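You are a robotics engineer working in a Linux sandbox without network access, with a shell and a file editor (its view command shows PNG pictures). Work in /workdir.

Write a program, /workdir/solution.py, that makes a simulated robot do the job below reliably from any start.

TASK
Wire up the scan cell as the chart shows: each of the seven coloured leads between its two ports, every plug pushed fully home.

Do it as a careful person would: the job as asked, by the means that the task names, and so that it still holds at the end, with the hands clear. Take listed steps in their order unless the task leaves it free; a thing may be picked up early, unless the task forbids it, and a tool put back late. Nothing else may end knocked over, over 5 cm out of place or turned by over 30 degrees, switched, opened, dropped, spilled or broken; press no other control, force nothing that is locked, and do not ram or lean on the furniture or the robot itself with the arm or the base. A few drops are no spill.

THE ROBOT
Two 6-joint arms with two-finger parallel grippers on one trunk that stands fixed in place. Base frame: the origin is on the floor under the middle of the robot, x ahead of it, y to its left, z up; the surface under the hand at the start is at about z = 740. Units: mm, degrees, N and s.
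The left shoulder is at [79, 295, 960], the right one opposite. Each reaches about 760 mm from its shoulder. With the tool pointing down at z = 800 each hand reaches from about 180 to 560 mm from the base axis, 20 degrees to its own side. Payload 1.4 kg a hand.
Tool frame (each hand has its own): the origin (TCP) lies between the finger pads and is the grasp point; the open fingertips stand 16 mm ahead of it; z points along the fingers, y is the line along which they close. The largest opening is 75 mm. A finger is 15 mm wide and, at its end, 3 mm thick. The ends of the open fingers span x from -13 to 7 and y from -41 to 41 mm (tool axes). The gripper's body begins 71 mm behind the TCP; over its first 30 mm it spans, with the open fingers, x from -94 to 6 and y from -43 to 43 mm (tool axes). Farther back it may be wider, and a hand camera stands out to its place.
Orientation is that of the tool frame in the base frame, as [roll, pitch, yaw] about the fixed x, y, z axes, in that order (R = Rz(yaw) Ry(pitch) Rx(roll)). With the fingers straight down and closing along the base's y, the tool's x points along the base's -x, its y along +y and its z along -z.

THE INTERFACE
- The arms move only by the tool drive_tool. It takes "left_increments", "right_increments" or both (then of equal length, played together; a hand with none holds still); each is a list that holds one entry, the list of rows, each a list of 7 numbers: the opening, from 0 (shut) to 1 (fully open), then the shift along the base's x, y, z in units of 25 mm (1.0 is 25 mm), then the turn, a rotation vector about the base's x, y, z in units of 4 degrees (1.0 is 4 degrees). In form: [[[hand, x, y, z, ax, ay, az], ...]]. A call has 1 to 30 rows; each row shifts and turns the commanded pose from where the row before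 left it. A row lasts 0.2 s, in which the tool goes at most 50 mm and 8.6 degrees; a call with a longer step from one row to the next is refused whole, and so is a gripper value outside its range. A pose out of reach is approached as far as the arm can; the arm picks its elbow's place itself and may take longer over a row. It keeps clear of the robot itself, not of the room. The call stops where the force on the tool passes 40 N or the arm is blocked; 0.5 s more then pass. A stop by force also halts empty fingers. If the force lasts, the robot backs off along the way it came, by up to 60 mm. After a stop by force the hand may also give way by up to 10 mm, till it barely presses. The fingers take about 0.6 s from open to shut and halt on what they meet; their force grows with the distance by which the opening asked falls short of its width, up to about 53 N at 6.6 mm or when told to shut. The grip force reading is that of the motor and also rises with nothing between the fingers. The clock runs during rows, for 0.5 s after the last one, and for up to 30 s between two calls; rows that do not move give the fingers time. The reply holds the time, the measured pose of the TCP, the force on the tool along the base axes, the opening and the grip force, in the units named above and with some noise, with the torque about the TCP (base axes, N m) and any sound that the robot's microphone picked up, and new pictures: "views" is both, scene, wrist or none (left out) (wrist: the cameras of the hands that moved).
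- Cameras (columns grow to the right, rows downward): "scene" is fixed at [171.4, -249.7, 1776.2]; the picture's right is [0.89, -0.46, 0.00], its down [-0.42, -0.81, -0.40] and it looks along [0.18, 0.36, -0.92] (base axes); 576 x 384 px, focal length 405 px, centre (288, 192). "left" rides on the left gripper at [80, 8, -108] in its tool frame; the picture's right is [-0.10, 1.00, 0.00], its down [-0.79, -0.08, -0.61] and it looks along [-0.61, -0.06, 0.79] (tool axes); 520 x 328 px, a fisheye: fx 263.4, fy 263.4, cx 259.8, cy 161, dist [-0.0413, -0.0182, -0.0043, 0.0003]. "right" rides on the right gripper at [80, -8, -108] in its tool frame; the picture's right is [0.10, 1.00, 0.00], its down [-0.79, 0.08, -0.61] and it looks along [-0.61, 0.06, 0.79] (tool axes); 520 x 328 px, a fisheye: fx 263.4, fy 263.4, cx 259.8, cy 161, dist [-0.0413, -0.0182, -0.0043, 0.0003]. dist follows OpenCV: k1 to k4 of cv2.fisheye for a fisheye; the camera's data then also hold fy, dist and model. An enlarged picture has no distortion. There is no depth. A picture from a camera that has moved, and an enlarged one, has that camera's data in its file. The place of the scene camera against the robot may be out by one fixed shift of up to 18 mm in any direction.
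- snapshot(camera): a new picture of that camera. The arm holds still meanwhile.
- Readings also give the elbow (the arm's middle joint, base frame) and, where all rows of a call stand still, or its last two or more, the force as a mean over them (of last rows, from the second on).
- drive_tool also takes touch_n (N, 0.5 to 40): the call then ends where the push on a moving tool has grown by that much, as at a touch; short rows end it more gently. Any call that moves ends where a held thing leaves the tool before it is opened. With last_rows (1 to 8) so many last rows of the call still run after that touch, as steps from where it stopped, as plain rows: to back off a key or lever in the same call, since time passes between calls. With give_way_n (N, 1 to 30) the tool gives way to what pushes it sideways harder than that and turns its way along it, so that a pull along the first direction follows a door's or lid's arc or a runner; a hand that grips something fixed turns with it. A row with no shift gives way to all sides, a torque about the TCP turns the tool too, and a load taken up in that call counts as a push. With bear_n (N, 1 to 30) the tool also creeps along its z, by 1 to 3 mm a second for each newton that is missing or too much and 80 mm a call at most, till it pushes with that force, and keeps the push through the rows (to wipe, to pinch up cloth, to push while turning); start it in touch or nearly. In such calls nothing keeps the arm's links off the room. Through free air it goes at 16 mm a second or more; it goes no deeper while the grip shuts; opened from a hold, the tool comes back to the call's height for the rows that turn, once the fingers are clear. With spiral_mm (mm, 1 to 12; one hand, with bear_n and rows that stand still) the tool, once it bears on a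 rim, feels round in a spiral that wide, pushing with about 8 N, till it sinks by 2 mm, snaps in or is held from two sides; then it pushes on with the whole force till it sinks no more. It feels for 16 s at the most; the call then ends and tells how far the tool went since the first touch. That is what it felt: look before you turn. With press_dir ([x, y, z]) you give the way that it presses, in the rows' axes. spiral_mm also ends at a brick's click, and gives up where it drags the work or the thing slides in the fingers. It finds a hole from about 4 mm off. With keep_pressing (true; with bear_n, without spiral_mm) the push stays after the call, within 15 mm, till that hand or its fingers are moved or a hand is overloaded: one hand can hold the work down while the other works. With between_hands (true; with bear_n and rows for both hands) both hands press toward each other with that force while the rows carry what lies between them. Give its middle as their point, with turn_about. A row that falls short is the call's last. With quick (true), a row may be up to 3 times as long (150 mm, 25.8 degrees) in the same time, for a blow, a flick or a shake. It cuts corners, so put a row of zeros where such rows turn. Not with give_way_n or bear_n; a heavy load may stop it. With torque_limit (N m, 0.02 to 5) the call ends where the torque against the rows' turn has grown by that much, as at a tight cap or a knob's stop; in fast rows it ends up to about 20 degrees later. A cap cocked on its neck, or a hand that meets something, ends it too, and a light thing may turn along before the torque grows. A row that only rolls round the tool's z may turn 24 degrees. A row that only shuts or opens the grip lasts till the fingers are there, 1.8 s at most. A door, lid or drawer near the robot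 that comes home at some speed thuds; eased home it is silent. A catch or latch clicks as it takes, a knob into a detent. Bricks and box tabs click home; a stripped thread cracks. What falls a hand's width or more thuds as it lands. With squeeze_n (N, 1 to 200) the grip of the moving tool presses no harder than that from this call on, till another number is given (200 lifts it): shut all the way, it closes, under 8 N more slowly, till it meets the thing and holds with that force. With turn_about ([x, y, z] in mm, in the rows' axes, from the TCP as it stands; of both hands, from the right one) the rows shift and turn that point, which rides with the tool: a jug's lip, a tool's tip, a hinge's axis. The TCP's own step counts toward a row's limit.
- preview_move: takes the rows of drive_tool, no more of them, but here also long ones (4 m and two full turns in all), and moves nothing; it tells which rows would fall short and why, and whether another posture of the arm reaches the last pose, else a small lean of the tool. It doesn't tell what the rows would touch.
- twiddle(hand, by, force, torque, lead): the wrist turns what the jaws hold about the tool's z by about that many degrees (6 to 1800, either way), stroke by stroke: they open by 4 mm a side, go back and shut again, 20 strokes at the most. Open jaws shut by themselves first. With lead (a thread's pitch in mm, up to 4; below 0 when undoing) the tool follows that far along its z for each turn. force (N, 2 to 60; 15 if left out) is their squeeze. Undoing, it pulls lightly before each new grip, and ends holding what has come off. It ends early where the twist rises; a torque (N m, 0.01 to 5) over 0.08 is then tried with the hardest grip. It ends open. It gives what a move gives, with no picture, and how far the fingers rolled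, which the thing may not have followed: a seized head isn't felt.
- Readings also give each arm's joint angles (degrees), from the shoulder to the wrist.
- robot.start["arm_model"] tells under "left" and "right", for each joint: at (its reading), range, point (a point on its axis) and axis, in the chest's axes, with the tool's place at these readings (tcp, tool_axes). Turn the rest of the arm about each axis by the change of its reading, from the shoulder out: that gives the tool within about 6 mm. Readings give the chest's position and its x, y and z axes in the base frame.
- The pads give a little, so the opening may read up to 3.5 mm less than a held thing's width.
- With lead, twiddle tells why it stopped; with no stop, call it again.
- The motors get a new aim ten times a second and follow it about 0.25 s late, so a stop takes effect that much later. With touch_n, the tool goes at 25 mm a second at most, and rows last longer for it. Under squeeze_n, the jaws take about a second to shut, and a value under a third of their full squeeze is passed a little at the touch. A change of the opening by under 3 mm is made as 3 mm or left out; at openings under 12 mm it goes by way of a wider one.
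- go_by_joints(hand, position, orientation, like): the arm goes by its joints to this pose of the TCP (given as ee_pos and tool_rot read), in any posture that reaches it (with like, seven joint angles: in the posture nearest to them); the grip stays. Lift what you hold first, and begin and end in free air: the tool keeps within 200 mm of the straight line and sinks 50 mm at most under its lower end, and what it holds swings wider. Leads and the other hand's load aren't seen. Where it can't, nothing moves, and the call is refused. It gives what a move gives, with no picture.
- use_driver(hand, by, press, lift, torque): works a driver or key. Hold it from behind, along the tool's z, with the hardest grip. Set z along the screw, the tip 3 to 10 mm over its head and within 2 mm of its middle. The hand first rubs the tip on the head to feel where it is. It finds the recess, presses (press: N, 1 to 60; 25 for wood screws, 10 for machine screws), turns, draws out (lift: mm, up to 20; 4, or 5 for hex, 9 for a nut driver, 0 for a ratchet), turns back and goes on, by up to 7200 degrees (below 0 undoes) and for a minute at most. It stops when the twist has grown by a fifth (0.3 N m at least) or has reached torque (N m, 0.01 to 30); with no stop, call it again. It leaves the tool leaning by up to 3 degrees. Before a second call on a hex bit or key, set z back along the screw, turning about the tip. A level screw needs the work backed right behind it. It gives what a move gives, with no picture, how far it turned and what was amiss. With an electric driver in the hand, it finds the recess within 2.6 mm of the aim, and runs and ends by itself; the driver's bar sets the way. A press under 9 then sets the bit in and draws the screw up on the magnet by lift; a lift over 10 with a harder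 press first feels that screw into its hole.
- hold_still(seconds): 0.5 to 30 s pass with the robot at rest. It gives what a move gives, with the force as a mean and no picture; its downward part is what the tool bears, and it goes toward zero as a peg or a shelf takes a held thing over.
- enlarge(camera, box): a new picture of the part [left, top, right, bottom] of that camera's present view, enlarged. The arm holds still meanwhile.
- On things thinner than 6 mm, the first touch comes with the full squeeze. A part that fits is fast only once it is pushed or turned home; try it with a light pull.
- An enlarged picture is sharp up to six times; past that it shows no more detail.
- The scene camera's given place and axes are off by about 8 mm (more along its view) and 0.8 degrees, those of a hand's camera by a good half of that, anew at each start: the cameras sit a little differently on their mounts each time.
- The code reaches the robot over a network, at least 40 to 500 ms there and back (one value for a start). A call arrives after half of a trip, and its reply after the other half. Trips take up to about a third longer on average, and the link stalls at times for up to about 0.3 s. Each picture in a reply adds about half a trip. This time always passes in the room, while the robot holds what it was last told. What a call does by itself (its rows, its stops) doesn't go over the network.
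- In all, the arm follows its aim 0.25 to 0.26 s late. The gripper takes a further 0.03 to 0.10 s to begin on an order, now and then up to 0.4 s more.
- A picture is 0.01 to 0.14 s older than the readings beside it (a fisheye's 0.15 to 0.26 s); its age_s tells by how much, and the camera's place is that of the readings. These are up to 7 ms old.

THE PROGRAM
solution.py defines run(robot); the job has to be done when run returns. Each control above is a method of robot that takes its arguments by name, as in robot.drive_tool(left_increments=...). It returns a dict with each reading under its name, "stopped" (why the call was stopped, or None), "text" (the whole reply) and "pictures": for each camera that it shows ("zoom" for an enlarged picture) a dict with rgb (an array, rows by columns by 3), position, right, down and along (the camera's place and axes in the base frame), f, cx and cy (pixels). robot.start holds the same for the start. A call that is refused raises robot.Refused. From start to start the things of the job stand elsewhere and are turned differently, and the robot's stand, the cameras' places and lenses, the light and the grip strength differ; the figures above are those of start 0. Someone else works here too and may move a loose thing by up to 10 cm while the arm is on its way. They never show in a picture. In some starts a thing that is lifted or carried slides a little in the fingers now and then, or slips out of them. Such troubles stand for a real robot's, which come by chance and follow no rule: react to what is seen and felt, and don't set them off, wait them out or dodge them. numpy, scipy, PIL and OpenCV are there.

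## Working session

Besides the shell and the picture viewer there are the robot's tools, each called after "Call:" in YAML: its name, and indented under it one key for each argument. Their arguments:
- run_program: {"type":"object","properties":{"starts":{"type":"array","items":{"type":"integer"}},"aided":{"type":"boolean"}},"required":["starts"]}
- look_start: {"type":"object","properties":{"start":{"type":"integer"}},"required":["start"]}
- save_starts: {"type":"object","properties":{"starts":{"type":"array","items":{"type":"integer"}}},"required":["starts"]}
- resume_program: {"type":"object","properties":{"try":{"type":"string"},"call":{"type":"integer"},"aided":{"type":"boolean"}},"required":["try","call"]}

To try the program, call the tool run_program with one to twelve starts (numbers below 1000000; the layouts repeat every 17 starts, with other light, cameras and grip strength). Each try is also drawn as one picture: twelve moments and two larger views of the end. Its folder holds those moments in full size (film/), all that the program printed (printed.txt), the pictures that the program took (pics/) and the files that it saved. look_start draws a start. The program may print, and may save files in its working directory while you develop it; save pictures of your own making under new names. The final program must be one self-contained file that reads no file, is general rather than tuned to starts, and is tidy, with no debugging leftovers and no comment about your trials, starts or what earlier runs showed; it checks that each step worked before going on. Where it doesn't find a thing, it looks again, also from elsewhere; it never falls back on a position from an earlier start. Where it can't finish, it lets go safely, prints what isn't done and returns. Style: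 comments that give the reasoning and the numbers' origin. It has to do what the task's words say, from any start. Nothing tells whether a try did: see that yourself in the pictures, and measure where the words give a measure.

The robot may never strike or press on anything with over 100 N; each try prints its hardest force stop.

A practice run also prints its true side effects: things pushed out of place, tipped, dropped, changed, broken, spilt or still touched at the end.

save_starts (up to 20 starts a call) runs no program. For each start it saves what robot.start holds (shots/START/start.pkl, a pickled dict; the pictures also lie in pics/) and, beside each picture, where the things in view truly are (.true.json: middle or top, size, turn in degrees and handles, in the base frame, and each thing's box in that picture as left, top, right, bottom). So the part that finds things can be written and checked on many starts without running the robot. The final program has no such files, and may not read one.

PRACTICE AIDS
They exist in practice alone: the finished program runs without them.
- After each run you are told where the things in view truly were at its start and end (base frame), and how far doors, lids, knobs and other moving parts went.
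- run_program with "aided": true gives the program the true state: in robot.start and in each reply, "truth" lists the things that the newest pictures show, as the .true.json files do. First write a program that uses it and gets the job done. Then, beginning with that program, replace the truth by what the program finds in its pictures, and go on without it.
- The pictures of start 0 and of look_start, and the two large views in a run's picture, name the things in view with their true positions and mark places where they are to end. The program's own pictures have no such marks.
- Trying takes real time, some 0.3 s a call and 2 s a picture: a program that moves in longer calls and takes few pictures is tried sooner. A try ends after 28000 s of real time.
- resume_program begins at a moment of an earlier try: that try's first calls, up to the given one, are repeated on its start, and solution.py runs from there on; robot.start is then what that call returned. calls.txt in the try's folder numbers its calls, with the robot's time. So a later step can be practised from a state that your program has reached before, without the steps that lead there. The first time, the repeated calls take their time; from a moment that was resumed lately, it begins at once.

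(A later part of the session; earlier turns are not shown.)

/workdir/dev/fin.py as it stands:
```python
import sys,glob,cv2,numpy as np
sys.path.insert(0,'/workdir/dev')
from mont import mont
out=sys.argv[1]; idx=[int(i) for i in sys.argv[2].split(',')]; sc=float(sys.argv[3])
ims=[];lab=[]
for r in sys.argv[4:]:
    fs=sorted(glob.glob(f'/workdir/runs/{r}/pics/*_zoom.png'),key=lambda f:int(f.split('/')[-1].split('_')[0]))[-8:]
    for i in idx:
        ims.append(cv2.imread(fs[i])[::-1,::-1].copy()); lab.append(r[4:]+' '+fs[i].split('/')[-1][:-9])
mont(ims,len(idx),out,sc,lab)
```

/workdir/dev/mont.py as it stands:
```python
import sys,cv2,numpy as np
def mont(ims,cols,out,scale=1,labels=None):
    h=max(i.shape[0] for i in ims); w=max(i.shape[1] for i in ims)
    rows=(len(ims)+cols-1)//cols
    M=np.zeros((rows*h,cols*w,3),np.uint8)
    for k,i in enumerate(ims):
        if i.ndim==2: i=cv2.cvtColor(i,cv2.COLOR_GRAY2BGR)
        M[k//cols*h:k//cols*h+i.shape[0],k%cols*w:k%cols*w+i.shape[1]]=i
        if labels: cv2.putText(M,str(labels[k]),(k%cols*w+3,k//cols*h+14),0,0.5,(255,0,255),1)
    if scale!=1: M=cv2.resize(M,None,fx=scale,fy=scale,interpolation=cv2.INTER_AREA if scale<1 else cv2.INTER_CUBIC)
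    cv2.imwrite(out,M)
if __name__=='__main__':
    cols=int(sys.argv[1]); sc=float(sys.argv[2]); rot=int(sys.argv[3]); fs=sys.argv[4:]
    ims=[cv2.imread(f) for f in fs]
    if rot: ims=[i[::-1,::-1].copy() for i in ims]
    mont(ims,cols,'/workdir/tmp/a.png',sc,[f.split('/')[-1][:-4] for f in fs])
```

Call:
run_program:
  starts: [169,170,171,172,173,174,175,176,177,178,179,180]

```text
start 169: the program ran to its end; ended at 1004 s after 439 calls; force stops 0; side effects: none; picture: runs/035_start169/film.png
truly, at the start (base frame, mm): blue lead middle [317.0, 242.0, 743.0]; blue plug middle [447.0, 266.0, 746.0], turned -89.0 degrees; blue plug middle [448.0, 224.0, 746.0], turned -89.0 degrees; yellow lead middle [383.0, -125.0, 743.0]; yellow plug middle [515.0, -115.0, 746.0], turned -95.0 degrees; yellow plug middle [512.0, -157.0, 746.0], turned -95.0 degrees; green lead middle [335.0, 342.0, 743.0]; green plug middle [461.0, 382.0, 746.0], turned -81.0 degrees; green plug middle [467.0, 340.0, 746.0], turned -81.0 degrees; orange lead middle [336.0, 120.0, 743.0]; orange plug middle [466.0, 144.0, 746.0], turned -89.0 degrees; orange plug middle [467.0, 102.0, 746.0], turned -89.0 degrees; purple lead middle [271.0, -306.0, 743.0]; purple plug middle [397.0, -275.0, 746.0], turned -86.0 degrees; purple plug middle [401.0, -317.0, 746.0], turned -86.0 degrees; red lead middle [382.0, 48.0, 743.0]
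truly, at the end (base frame, mm): blue lead middle [431.0, 254.0, 761.0]; blue plug middle [545.0, 376.0, 772.0], turned -90.0 degrees; blue plug middle [544.0, 145.0, 772.0], turned -91.0 degrees; yellow lead middle [430.0, 227.0, 753.0]; yellow plug middle [545.0, 334.0, 772.0], turned -90.0 degrees; yellow plug middle [545.0, 105.0, 772.0], turned -91.0 degrees; green lead middle [421.0, 160.0, 757.0]; green plug middle [545.0, 240.0, 772.0], turned -90.0 degrees; green plug middle [545.0, 65.0, 772.0], turned -90.0 degrees; orange lead middle [421.0, -63.0, 753.0]; orange plug middle [545.0, 25.0, 772.0], turned -90.0 degrees; orange plug middle [545.0, -145.0, 772.0], turned -90.0 degrees; purple lead middle [427.0, -121.0, 754.0]; purple plug middle [542.0, -15.0, 772.0], turned -90.0 degrees; purple plug middle [542.0, -229.0, 772.0], turned -90.0 degrees; red lead middle [455.0, -200.0, 762.0]

start 170: the program ran to its end; ended at 1003 s after 521 calls; force stops 0; side effects: none; picture: runs/035_start170/film.png
truly, at the start (base frame, mm): blue lead middle [329.0, 308.0, 743.0]; blue plug middle [461.0, 301.0, 746.0], turned -102.0 degrees; blue plug middle [453.0, 260.0, 746.0], turned -102.0 degrees; yellow lead middle [336.0, -82.0, 743.0]; yellow plug middle [454.0, -32.0, 746.0], turned -69.0 degrees; yellow plug middle [469.0, -71.0, 746.0], turned -69.0 degrees; green lead middle [384.0, 469.0, 743.0]; green plug middle [515.0, 445.0, 746.0], turned -110.0 degrees; green plug middle [500.0, 405.0, 746.0], turned -110.0 degrees; orange lead middle [348.0, 130.0, 743.0]; orange plug middle [479.0, 149.0, 746.0], turned -91.0 degrees; orange plug middle [478.0, 107.0, 746.0], turned -91.0 degrees; purple lead middle [264.0,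 -241.0, 742.0]; purple plug middle [394.0, -247.0, 746.0], turned -102.0 degrees; purple plug middle [385.0, -288.0, 746.0], turned -102.0 degrees; red lead middle [353.0, -3.0, 743.0]
truly, at the end (base frame, mm): blue lead middle [429.0, 312.0, 754.0]; blue plug middle [545.0, 426.0, 772.0], turned -90.0 degrees; blue plug middle [545.0, 195.0, 772.0], turned -90.0 degrees; yellow lead middle [428.0, 271.0, 756.0]; yellow plug middle [545.0, 384.0, 772.0], turned -90.0 degrees; yellow plug middle [545.0, 155.0, 772.0], turned -90.0 degrees; green lead middle [421.0, 205.0, 755.0]; green plug middle [545.0, 290.0, 772.0], turned -90.0 degrees; green plug middle [545.0, 115.0, 772.0], turned -90.0 degrees; orange lead middle [421.0, -13.0, 755.0]; orange plug middle [545.0, 75.0, 772.0], turned -90.0 degrees; orange plug middle [545.0, -95.0, 772.0], turned -90.0 degrees; purple lead middle [428.0, -70.0, 753.0]; purple plug middle [542.0, 35.0, 772.0], turned -90.0 degrees; purple plug middle [542.0, -179.0, 772.0], turned -90.0 degrees; red lead middle [441.0, -154.0, 753.0]

start 171: the program ran to its end; ended at 838 s after 434 calls; force stops 0; side effects: none; picture: runs/035_start171/film.png
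truly, at the start (base frame, mm): blue lead middle [347.0, 294.0, 743.0]; blue plug middle [479.0, 283.0, 746.0], turned -104.0 degrees; blue plug middle [469.0, 242.0, 746.0], turned -104.0 degrees; yellow lead middle [330.0, -98.0, 744.0]; yellow plug middle [451.0, -41.0, 746.0], turned -73.0 degrees; yellow plug middle [460.0, -83.0, 746.0], turned -77.0 degrees; green lead middle [347.0, 397.0, 743.0]; green plug middle [479.0, 378.0, 746.0], turned -107.0 degrees; green plug middle [466.0, 338.0, 746.0], turned -107.0 degrees; orange lead middle [367.0, 136.0, 743.0]; orange plug middle [490.0, 185.0, 746.0], turned -77.0 degrees; orange plug middle [499.0, 144.0, 746.0], turned -77.0 degrees; purple lead middle [373.0, -283.0, 743.0]; purple plug middle [500.0, -255.0, 746.0], turned -87.0 degrees; purple plug middle [502.0, -297.0, 746.0], turned -87.0 degrees; red lead middle [308.0, 55.0, 743.0]
truly, at the end (base frame, mm): blue lead middle [430.0, 314.0, 753.0]; blue plug middle [545.0, 426.0, 772.0], turned -90.0 degrees; blue plug middle [545.0, 195.0, 772.0], turned -90.0 degrees; yellow lead middle [429.0, 266.0, 754.0]; yellow plug middle [545.0, 384.0, 772.0], turned -90.0 degrees; yellow plug middle [545.0, 155.0, 772.0], turned -90.0 degrees; green lead middle [421.0, 204.0, 755.0]; green plug middle [545.0, 290.0, 772.0], turned -90.0 degrees; green plug middle [545.0, 115.0, 772.0], turned -90.0 degrees; orange lead middle [421.0, -15.0, 756.0]; orange plug middle [545.0, 74.0, 772.0], turned -89.0 degrees; orange plug middle [545.0, -95.0, 772.0], turned -90.0 degrees; purple lead middle [450.0, -71.0, 753.0]; purple plug middle [542.0, 35.0, 772.0], turned -90.0 degrees; purple plug middle [542.0, -179.0, 772.0], turned -90.0 degrees; red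 lead middle [450.0, -151.0, 761.0]

start 172: the program ran to its end; ended at 906 s after 479 calls; force stops 0; side effects: none; picture: runs/035_start172/film.png
truly, at the start (base frame, mm): blue lead middle [376.0, 196.0, 743.0]; blue plug middle [488.0, 266.0, 746.0], turned -67.0 degrees; blue plug middle [505.0, 227.0, 746.0], turned -67.0 degrees; yellow lead middle [331.0, -77.0, 743.0]; yellow plug middle [459.0, -43.0, 746.0], turned -84.0 degrees; yellow plug middle [463.0, -84.0, 746.0], turned -84.0 degrees; green lead middle [347.0, 452.0, 743.0]; green plug middle [477.0, 429.0, 746.0], turned -109.0 degrees; green plug middle [463.0, 389.0, 746.0], turned -109.0 degrees; orange lead middle [375.0, 140.0, 745.0]; orange plug middle [511.0, 165.0, 746.0], turned -87.0 degrees; orange plug middle [497.0, 140.0, 746.0], turned -75.0 degrees; purple lead middle [294.0, -294.0, 743.0]; purple plug middle [419.0, -260.0, 746.0], turned -84.0 degrees; purple plug middle [423.0, -302.0, 746.0], turned -84.0 degrees; red lead middle [381.0, 104.0, 746.0]
truly, at the end (base frame, mm): blue lead middle [430.0, 310.0, 753.0]; blue plug middle [545.0, 426.0, 772.0], turned -90.0 degrees; blue plug middle [545.0, 195.0, 772.0], turned -90.0 degrees; yellow lead middle [445.0, 266.0, 759.0]; yellow plug middle [545.0, 155.0, 772.0], turned -90.0 degrees; yellow plug middle [545.0, 384.0, 772.0], turned -90.0 degrees; green lead middle [422.0, 216.0, 757.0]; green plug middle [545.0, 290.0, 772.0], turned -90.0 degrees; green plug middle [545.0, 115.0, 772.0], turned -90.0 degrees; orange lead middle [421.0, -6.0, 756.0]; orange plug middle [545.0, 75.0, 772.0], turned -90.0 degrees; orange plug middle [545.0, -95.0, 772.0], turned -91.0 degrees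; purple lead middle [455.0, -73.0, 760.0]; purple plug middle [542.0, 35.0, 772.0], turned -90.0 degrees; purple plug middle [542.0, -179.0, 772.0], turned -90.0 degrees; red lead middle [442.0, -151.0, 753.0]

start 173: the program ran to its end; ended at 1093 s after 548 calls; force stops 0; side effects: none; picture: runs/035_start173/film.png
truly, at the start (base frame, mm): blue lead middle [374.0, 143.0, 743.0]; blue plug middle [471.0, 233.0, 746.0], turned -56.0 degrees; blue plug middle [494.0, 198.0, 746.0], turned -57.0 degrees; yellow lead middle [356.0, -42.0, 743.0]; yellow plug middle [478.0, -101.0, 746.0], turned -126.0 degrees; yellow plug middle [449.0, -132.0, 746.0], turned -119.0 degrees; green lead middle [317.0, 315.0, 743.0]; green plug middle [448.0, 338.0, 746.0], turned -89.0 degrees; green plug middle [449.0, 296.0, 746.0], turned -89.0 degrees; orange lead middle [301.0, 84.0, 744.0]; orange plug middle [428.0, 111.0, 747.0], turned -88.0 degrees; orange plug middle [434.0, 69.0, 746.0], turned -88.0 degrees; purple lead middle [294.0, -296.0, 743.0]; purple plug middle [424.0, -333.0, 746.0], turned -110.0 degrees; purple plug middle [397.0, -363.0, 746.0], turned -108.0 degrees; red lead middle [342.0, -17.0, 745.0]
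truly, at the end (base frame, mm): blue lead middle [429.0, 261.0, 754.0]; blue plug middle [545.0, 376.0, 772.0], turned -90.0 degrees; blue plug middle [545.0, 145.0, 772.0], turned -90.0 degrees; yellow lead middle [453.0, 196.0, 789.0]; yellow plug middle [545.0, 105.0, 772.0], turned -90.0 degrees; yellow plug middle [545.0, 334.0, 772.0], turned -90.0 degrees; green lead middle [421.0, 150.0, 754.0]; green plug middle [545.0, 240.0, 772.0], turned -90.0 degrees; green plug middle [545.0, 65.0, 772.0], turned -90.0 degrees; orange lead middle [421.0, -63.0, 755.0]; orange plug middle [545.0, 25.0, 772.0], turned -90.0 degrees; orange plug middle [545.0, -145.0, 772.0], turned -90.0 degrees; purple lead middle [438.0, -109.0, 759.0]; purple plug middle [542.0, -15.0, 772.0], turned -90.0 degrees; purple plug middle [542.0, -229.0, 772.0], turned -90.0 degrees; red lead middle [465.0, -185.0, 755.0]

start 174: the program ran to its end; ended at 976 s after 458 calls; force stops 0; side effects: none; picture: runs/035_start174/film.png
truly, at the start (base frame, mm): blue lead middle [289.0, 269.0, 743.0]; blue plug middle [419.0, 300.0, 746.0], turned -79.0 degrees; blue plug middle [415.0, 283.0, 746.0], turned -78.0 degrees; yellow lead middle [327.0, -46.0, 743.0]; yellow plug middle [455.0, -11.0, 746.0], turned -84.0 degrees; yellow plug middle [459.0, -53.0, 746.0], turned -84.0 degrees; green lead middle [349.0, 460.0, 743.0]; green plug middle [479.0, 434.0, 746.0], turned -111.0 degrees; green plug middle [464.0, 394.0, 746.0], turned -111.0 degrees; orange lead middle [376.0, 212.0, 743.0]; orange plug middle [506.0, 229.0, 746.0], turned -87.0 degrees; orange plug middle [507.0, 187.0, 746.0], turned -93.0 degrees; purple lead middle [344.0, -287.0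, 743.0]; purple plug middle [474.0, -284.0, 746.0], turned -98.0 degrees; purple plug middle [468.0, -326.0, 746.0], turned -98.0 degrees; red lead middle [363.0, 92.0, 743.0]
truly, at the end (base frame, mm): blue lead middle [429.0, 312.0, 756.0]; blue plug middle [545.0, 426.0, 772.0], turned -90.0 degrees; blue plug middle [545.0, 195.0, 772.0], turned -90.0 degrees; yellow lead middle [449.0, 267.0, 754.0]; yellow plug middle [545.0, 155.0, 772.0], turned -90.0 degrees; yellow plug middle [545.0, 384.0, 772.0], turned -90.0 degrees; green lead middle [421.0, 205.0, 754.0]; green plug middle [545.0, 290.0, 772.0], turned -90.0 degrees; green plug middle [545.0, 115.0, 772.0], turned -90.0 degrees; orange lead middle [422.0, -5.0, 753.0]; orange plug middle [545.0, 75.0, 772.0], turned -90.0 degrees; orange plug middle [545.0, -95.0, 772.0], turned -90.0 degrees; purple lead middle [448.0, -70.0, 753.0]; purple plug middle [542.0, 35.0, 772.0], turned -90.0 degrees; purple plug middle [542.0, -179.0, 772.0], turned -90.0 degrees; red lead middle [441.0, -148.0, 756.0]

start 175: the program ran to its end; ended at 1033 s after 510 calls; force stops 0; side effects: none; picture: runs/035_start175/film.png
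truly, at the start (base frame, mm): blue lead middle [345.0, 201.0, 743.0]; blue plug middle [477.0, 211.0, 746.0], turned -95.0 degrees; blue plug middle [474.0, 169.0, 746.0], turned -95.0 degrees; yellow lead middle [381.0, -147.0, 743.0]; yellow plug middle [512.0, -130.0, 746.0], turned -92.0 degrees; yellow plug middle [511.0, -172.0, 746.0], turned -92.0 degrees; green lead middle [342.0, 273.0, 743.0]; green plug middle [470.0, 309.0, 746.0], turned -84.0 degrees; green plug middle [474.0, 267.0, 746.0], turned -84.0 degrees; orange lead middle [363.0, 113.0, 743.0]; orange plug middle [494.0, 130.0, 746.0], turned -92.0 degrees; orange plug middle [493.0, 88.0, 746.0], turned -92.0 degrees; purple lead middle [371.0, -344.0, 743.0]; purple plug middle [500.0, -336.0, 746.0], turned -96.0 degrees; purple plug middle [496.0, -378.0, 746.0], turned -96.0 degrees; red lead middle [342.0, -23.0, 743.0]
truly, at the end (base frame, mm): blue lead middle [430.0, 260.0, 752.0]; blue plug middle [545.0, 376.0, 772.0], turned -90.0 degrees; blue plug middle [544.0, 145.0, 772.0], turned -90.0 degrees; yellow lead middle [428.0, 221.0, 755.0]; yellow plug middle [545.0, 334.0, 772.0], turned -90.0 degrees; yellow plug middle [545.0, 105.0, 772.0], turned -90.0 degrees; green lead middle [421.0, 149.0, 754.0]; green plug middle [545.0, 240.0, 772.0], turned -90.0 degrees; green plug middle [545.0, 65.0, 772.0], turned -90.0 degrees; orange lead middle [421.0, -63.0, 755.0]; orange plug middle [545.0, 25.0, 772.0], turned -90.0 degrees; orange plug middle [545.0, -145.0, 772.0], turned -90.0 degrees; purple lead middle [449.0, -120.0, 752.0]; purple plug middle [543.0, -15.0, 772.0], turned -90.0 degrees; purple plug middle [542.0, -229.0, 772.0], turned -90.0 degrees; red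 lead middle [454.0, -202.0, 762.0]

start 176: the program ran to its end; ended at 1105 s after 560 calls; force stops 1, the hardest at 40 N; side effects: none; picture: runs/035_start176/film.png
truly, at the start (base frame, mm): blue lead middle [371.0, 262.0, 744.0]; blue plug middle [497.0, 263.0, 746.0], turned -101.0 degrees; blue plug middle [502.0, 223.0, 746.0], turned -99.0 degrees; yellow lead middle [298.0, -38.0, 743.0]; yellow plug middle [430.0, -28.0, 746.0], turned -95.0 degrees; yellow plug middle [426.0, -70.0, 746.0], turned -95.0 degrees; green lead middle [321.0, 314.0, 744.0]; green plug middle [442.0, 375.0, 746.0], turned -72.0 degrees; green plug middle [449.0, 335.0, 746.0], turned -71.0 degrees; orange lead middle [382.0, 98.0, 743.0]; orange plug middle [498.0, 161.0, 746.0], turned -71.0 degrees; orange plug middle [512.0, 122.0, 746.0], turned -71.0 degrees; purple lead middle [340.0, -391.0, 743.0]; purple plug middle [434.0, -301.0, 746.0], turned -56.0 degrees; purple plug middle [458.0, -336.0, 746.0], turned -56.0 degrees; red lead middle [378.0, -21.0, 744.0]
truly, at the end (base frame, mm): blue lead middle [431.0, 314.0, 753.0]; blue plug middle [545.0, 426.0, 772.0], turned -90.0 degrees; blue plug middle [545.0, 195.0, 772.0], turned -90.0 degrees; yellow lead middle [468.0, 254.0, 764.0]; yellow plug middle [545.0, 155.0, 772.0], turned -90.0 degrees; yellow plug middle [545.0, 384.0, 772.0], turned -89.0 degrees; green lead middle [421.0, 201.0, 757.0]; green plug middle [545.0, 290.0, 772.0], turned -90.0 degrees; green plug middle [545.0, 115.0, 772.0], turned -109.0 degrees; orange lead middle [421.0, -7.0, 755.0]; orange plug middle [545.0, 75.0, 772.0], turned -90.0 degrees; orange plug middle [545.0, -95.0, 772.0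], turned -91.0 degrees; purple lead middle [428.0, -71.0, 752.0]; purple plug middle [542.0, 35.0, 772.0], turned -90.0 degrees; purple plug middle [542.0, -179.0, 772.0], turned -90.0 degrees; red lead middle [517.0, -190.0, 785.0]

start 177: the program ran to its end; ended at 988 s after 472 calls; force stops 0; side effects: none; picture: runs/035_start177/film.png
truly, at the start (base frame, mm): blue lead middle [276.0, 101.0, 744.0]; blue plug middle [385.0, 176.0, 746.0], turned -62.0 degrees; blue plug middle [403.0, 138.0, 747.0], turned -65.0 degrees; yellow lead middle [336.0, -67.0, 745.0]; yellow plug middle [458.0, -119.0, 746.0], turned -122.0 degrees; yellow plug middle [435.0, -155.0, 746.0], turned -118.0 degrees; green lead middle [390.0, 212.0, 743.0]; green plug middle [499.0, 179.0, 746.0], turned -89.0 degrees; green plug middle [500.0, 137.0, 746.0], turned -89.0 degrees; orange lead middle [378.0, 85.0, 743.0]; orange plug middle [511.0, 83.0, 746.0], turned -100.0 degrees; orange plug middle [502.0, 42.0, 746.0], turned -100.0 degrees; purple lead middle [350.0, -353.0, 743.0]; purple plug middle [477.0, -378.0, 746.0], turned -110.0 degrees; purple plug middle [463.0, -417.0, 746.0], turned -110.0 degrees; red lead middle [376.0, -42.0, 745.0]
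truly, at the end (base frame, mm): blue lead middle [430.0, 201.0, 753.0]; blue plug middle [545.0, 326.0, 772.0], turned -90.0 degrees; blue plug middle [544.0, 95.0, 772.0], turned -90.0 degrees; yellow lead middle [440.0, 161.0, 761.0]; yellow plug middle [545.0, 55.0, 772.0], turned -90.0 degrees; yellow plug middle [545.0, 283.0, 772.0], turned -89.0 degrees; green lead middle [428.0, 126.0, 758.0]; green plug middle [545.0, 190.0, 772.0], turned -90.0 degrees; green plug middle [545.0, 15.0, 772.0], turned -90.0 degrees; orange lead middle [421.0, -113.0, 756.0]; orange plug middle [545.0, -25.0, 772.0], turned -90.0 degrees; orange plug middle [545.0, -195.0, 772.0], turned -90.0 degrees; purple lead middle [428.0, -171.0, 751.0]; purple plug middle [542.0, -65.0, 772.0], turned -90.0 degrees; purple plug middle [542.0, -279.0, 772.0], turned -90.0 degrees; red lead middle [451.0, -251.0, 761.0]

start 178: the program ran to its end; ended at 1498 s after 664 calls; force stops 4, the hardest at 65 N; side effects: none; picture: runs/035_start178/film.png
truly, at the start (base frame, mm): blue lead middle [284.0, 209.0, 743.0]; blue plug middle [401.0, 270.0, 746.0], turned -72.0 degrees; blue plug middle [414.0, 230.0, 746.0], turned -72.0 degrees; yellow lead middle [370.0, -33.0, 743.0]; yellow plug middle [500.0, -6.0, 746.0], turned -88.0 degrees; yellow plug middle [502.0, -48.0, 746.0], turned -88.0 degrees; green lead middle [309.0, 312.0, 743.0]; green plug middle [418.0, 387.0, 746.0], turned -64.0 degrees; green plug middle [436.0, 349.0, 746.0], turned -64.0 degrees; orange lead middle [382.0, 212.0, 747.0]; orange plug middle [501.0, 157.0, 746.0], turned -125.0 degrees; orange plug middle [477.0, 122.0, 746.0], turned -125.0 degrees; purple lead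 middle [277.0, -322.0, 743.0]; purple plug middle [382.0, -245.0, 746.0], turned -63.0 degrees; purple plug middle [401.0, -283.0, 746.0], turned -63.0 degrees; red lead middle [357.0, 34.0, 743.0]
truly, at the end (base frame, mm): blue lead middle [435.0, 307.0, 757.0]; blue plug middle [544.0, 426.0, 772.0], turned -88.0 degrees; blue plug middle [544.0, 195.0, 772.0], turned 90.0 degrees; yellow lead middle [435.0, 275.0, 780.0]; yellow plug middle [545.0, 155.0, 772.0], turned -91.0 degrees; yellow plug middle [545.0, 384.0, 771.0], turned -90.0 degrees; green lead middle [421.0, 201.0, 761.0]; green plug middle [545.0, 290.0, 772.0], turned -90.0 degrees; green plug middle [545.0, 115.0, 772.0], turned -90.0 degrees; orange lead middle [421.0, -10.0, 757.0]; orange plug middle [545.0, 75.0, 772.0], turned -94.0 degrees; orange plug middle [545.0, -95.0, 772.0], turned -90.0 degrees; purple lead middle [428.0, -71.0, 752.0]; purple plug middle [542.0, 35.0, 772.0], turned -90.0 degrees; purple plug middle [542.0, -179.0, 772.0], turned -90.0 degrees; red lead middle [440.0, -153.0, 753.0]

start 179: the program ran to its end; ended at 1798 s after 797 calls; force stops 0; side effects: none; picture: runs/035_start179/film.png
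truly, at the start (base frame, mm): blue lead middle [331.0, 305.0, 743.0]; blue plug middle [446.0, 370.0, 746.0], turned -69.0 degrees; blue plug middle [460.0, 331.0, 746.0], turned -69.0 degrees; yellow lead middle [379.0, -94.0, 746.0]; yellow plug middle [486.0, -22.0, 746.0], turned -63.0 degrees; yellow plug middle [506.0, -60.0, 746.0], turned -63.0 degrees; green lead middle [376.0, 479.0, 743.0]; green plug middle [508.0, 493.0, 746.0], turned -93.0 degrees; green plug middle [506.0, 451.0, 746.0], turned -93.0 degrees; orange lead middle [326.0, 202.0, 744.0]; orange plug middle [442.0, 264.0, 746.0], turned -72.0 degrees; orange plug middle [456.0, 225.0, 746.0], turned -69.0 degrees; purple lead middle [313.0, -228.0, 743.0]; purple plug middle [440.0, -202.0, 746.0], turned -88.0 degrees; purple plug middle [442.0, -244.0, 746.0], turned -88.0 degrees; red lead middle [313.0, 213.0, 745.0]
truly, at the end (base frame, mm): blue lead middle [429.0, 362.0, 754.0]; blue plug middle [544.0, 476.0, 772.0], turned -90.0 degrees; blue plug middle [544.0, 245.0, 772.0], turned -90.0 degrees; yellow lead middle [428.0, 327.0, 760.0]; yellow plug middle [545.0, 434.0, 772.0], turned -90.0 degrees; yellow plug middle [545.0, 205.0, 772.0], turned 141.0 degrees; green lead middle [421.0, 251.0, 756.0]; green plug middle [545.0, 340.0, 772.0], turned -90.0 degrees; green plug middle [545.0, 165.0, 772.0], turned -90.0 degrees; orange lead middle [465.0, 62.0, 764.0]; orange plug middle [545.0, 125.0, 772.0], turned 80.0 degrees; orange plug middle [545.0, -45.0, 772.0], turned -117.0 degrees; purple lead middle [428.0, -24.0, 756.0]; purple plug middle [542.0, 85.0, 772.0], turned -90.0 degrees; purple plug middle [542.0, -129.0, 772.0], turned -90.0 degrees; red lead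 middle [441.0, -95.0, 771.0]

start 180: the program ran to its end; ended at 1029 s after 477 calls; force stops 0; side effects: none; picture: runs/035_start180/film.png
truly, at the start (base frame, mm): blue lead middle [323.0, 151.0, 743.0]; blue plug middle [435.0, 221.0, 746.0], turned -67.0 degrees; blue plug middle [451.0, 182.0, 746.0], turned -67.0 degrees; yellow lead middle [347.0, -223.0, 743.0]; yellow plug middle [452.0, -142.0, 746.0], turned -62.0 degrees; yellow plug middle [472.0, -179.0, 746.0], turned -62.0 degrees; green lead middle [377.0, 289.0, 743.0]; green plug middle [500.0, 338.0, 746.0], turned -78.0 degrees; green plug middle [509.0, 297.0, 746.0], turned -78.0 degrees; orange lead middle [358.0, 34.0, 743.0]; orange plug middle [487.0, 59.0, 746.0], turned -88.0 degrees; orange plug middle [489.0, 17.0, 746.0], turned -88.0 degrees; purple lead middle [364.0, -423.0, 743.0]; purple plug middle [492.0, -402.0, 746.0], turned -90.0 degrees; purple plug middle [492.0, -444.0, 746.0], turned -90.0 degrees; red lead middle [330.0, -144.0, 743.0]
truly, at the end (base frame, mm): blue lead middle [429.0, 212.0, 753.0]; blue plug middle [545.0, 326.0, 772.0], turned -89.0 degrees; blue plug middle [544.0, 95.0, 772.0], turned -90.0 degrees; yellow lead middle [429.0, 171.0, 755.0]; yellow plug middle [545.0, 284.0, 772.0], turned -90.0 degrees; yellow plug middle [545.0, 55.0, 772.0], turned -90.0 degrees; green lead middle [421.0, 104.0, 756.0]; green plug middle [545.0, 190.0, 772.0], turned -90.0 degrees; green plug middle [545.0, 15.0, 772.0], turned -90.0 degrees; orange lead middle [420.0, -113.0, 756.0]; orange plug middle [545.0, -25.0, 771.0], turned -90.0 degrees; orange plug middle [545.0, -195.0, 772.0], turned -90.0 degrees;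 purple lead middle [447.0, -170.0, 753.0]; purple plug middle [543.0, -65.0, 772.0], turned -90.0 degrees; purple plug middle [542.0, -279.0, 772.0], turned -90.0 degrees; red lead middle [440.0, -251.0, 755.0]
```

```bash
cd /workdir; wc -c runs/035_*/printed.txt | tail -13; python3 dev/fin.py tmp/a.png 4,6,7 0.75 035_start169 035_start170 035_start171 035_start172 035_start173 035_start174; python3 dev/fin.py tmp/b.png 4,6,7 0.75 035_start175 035_start176 035_start177 035_start178 035_start179 035_start180; grep -n -i "stop\|thud\|pop" runs/035_start178/calls.txt | head -20; sed -n 100,103p runs/035_start178/calls.txt | cut -c1-300
```

```text
0 runs/035_start169/printed.txt
0 runs/035_start170/printed.txt
0 runs/035_start171/printed.txt
0 runs/035_start172/printed.txt
0 runs/035_start173/printed.txt
0 runs/035_start174/printed.txt
0 runs/035_start175/printed.txt
0 runs/035_start176/printed.txt
0 runs/035_start177/printed.txt
0 runs/035_start178/printed.txt
0 runs/035_start179/printed.txt
0 runs/035_start180/printed.txt
0 total
100 232.5 s drive_tool
101 236.2 s drive_tool
102 237.7 s drive_tool
103 242.9 s drive_tool
```

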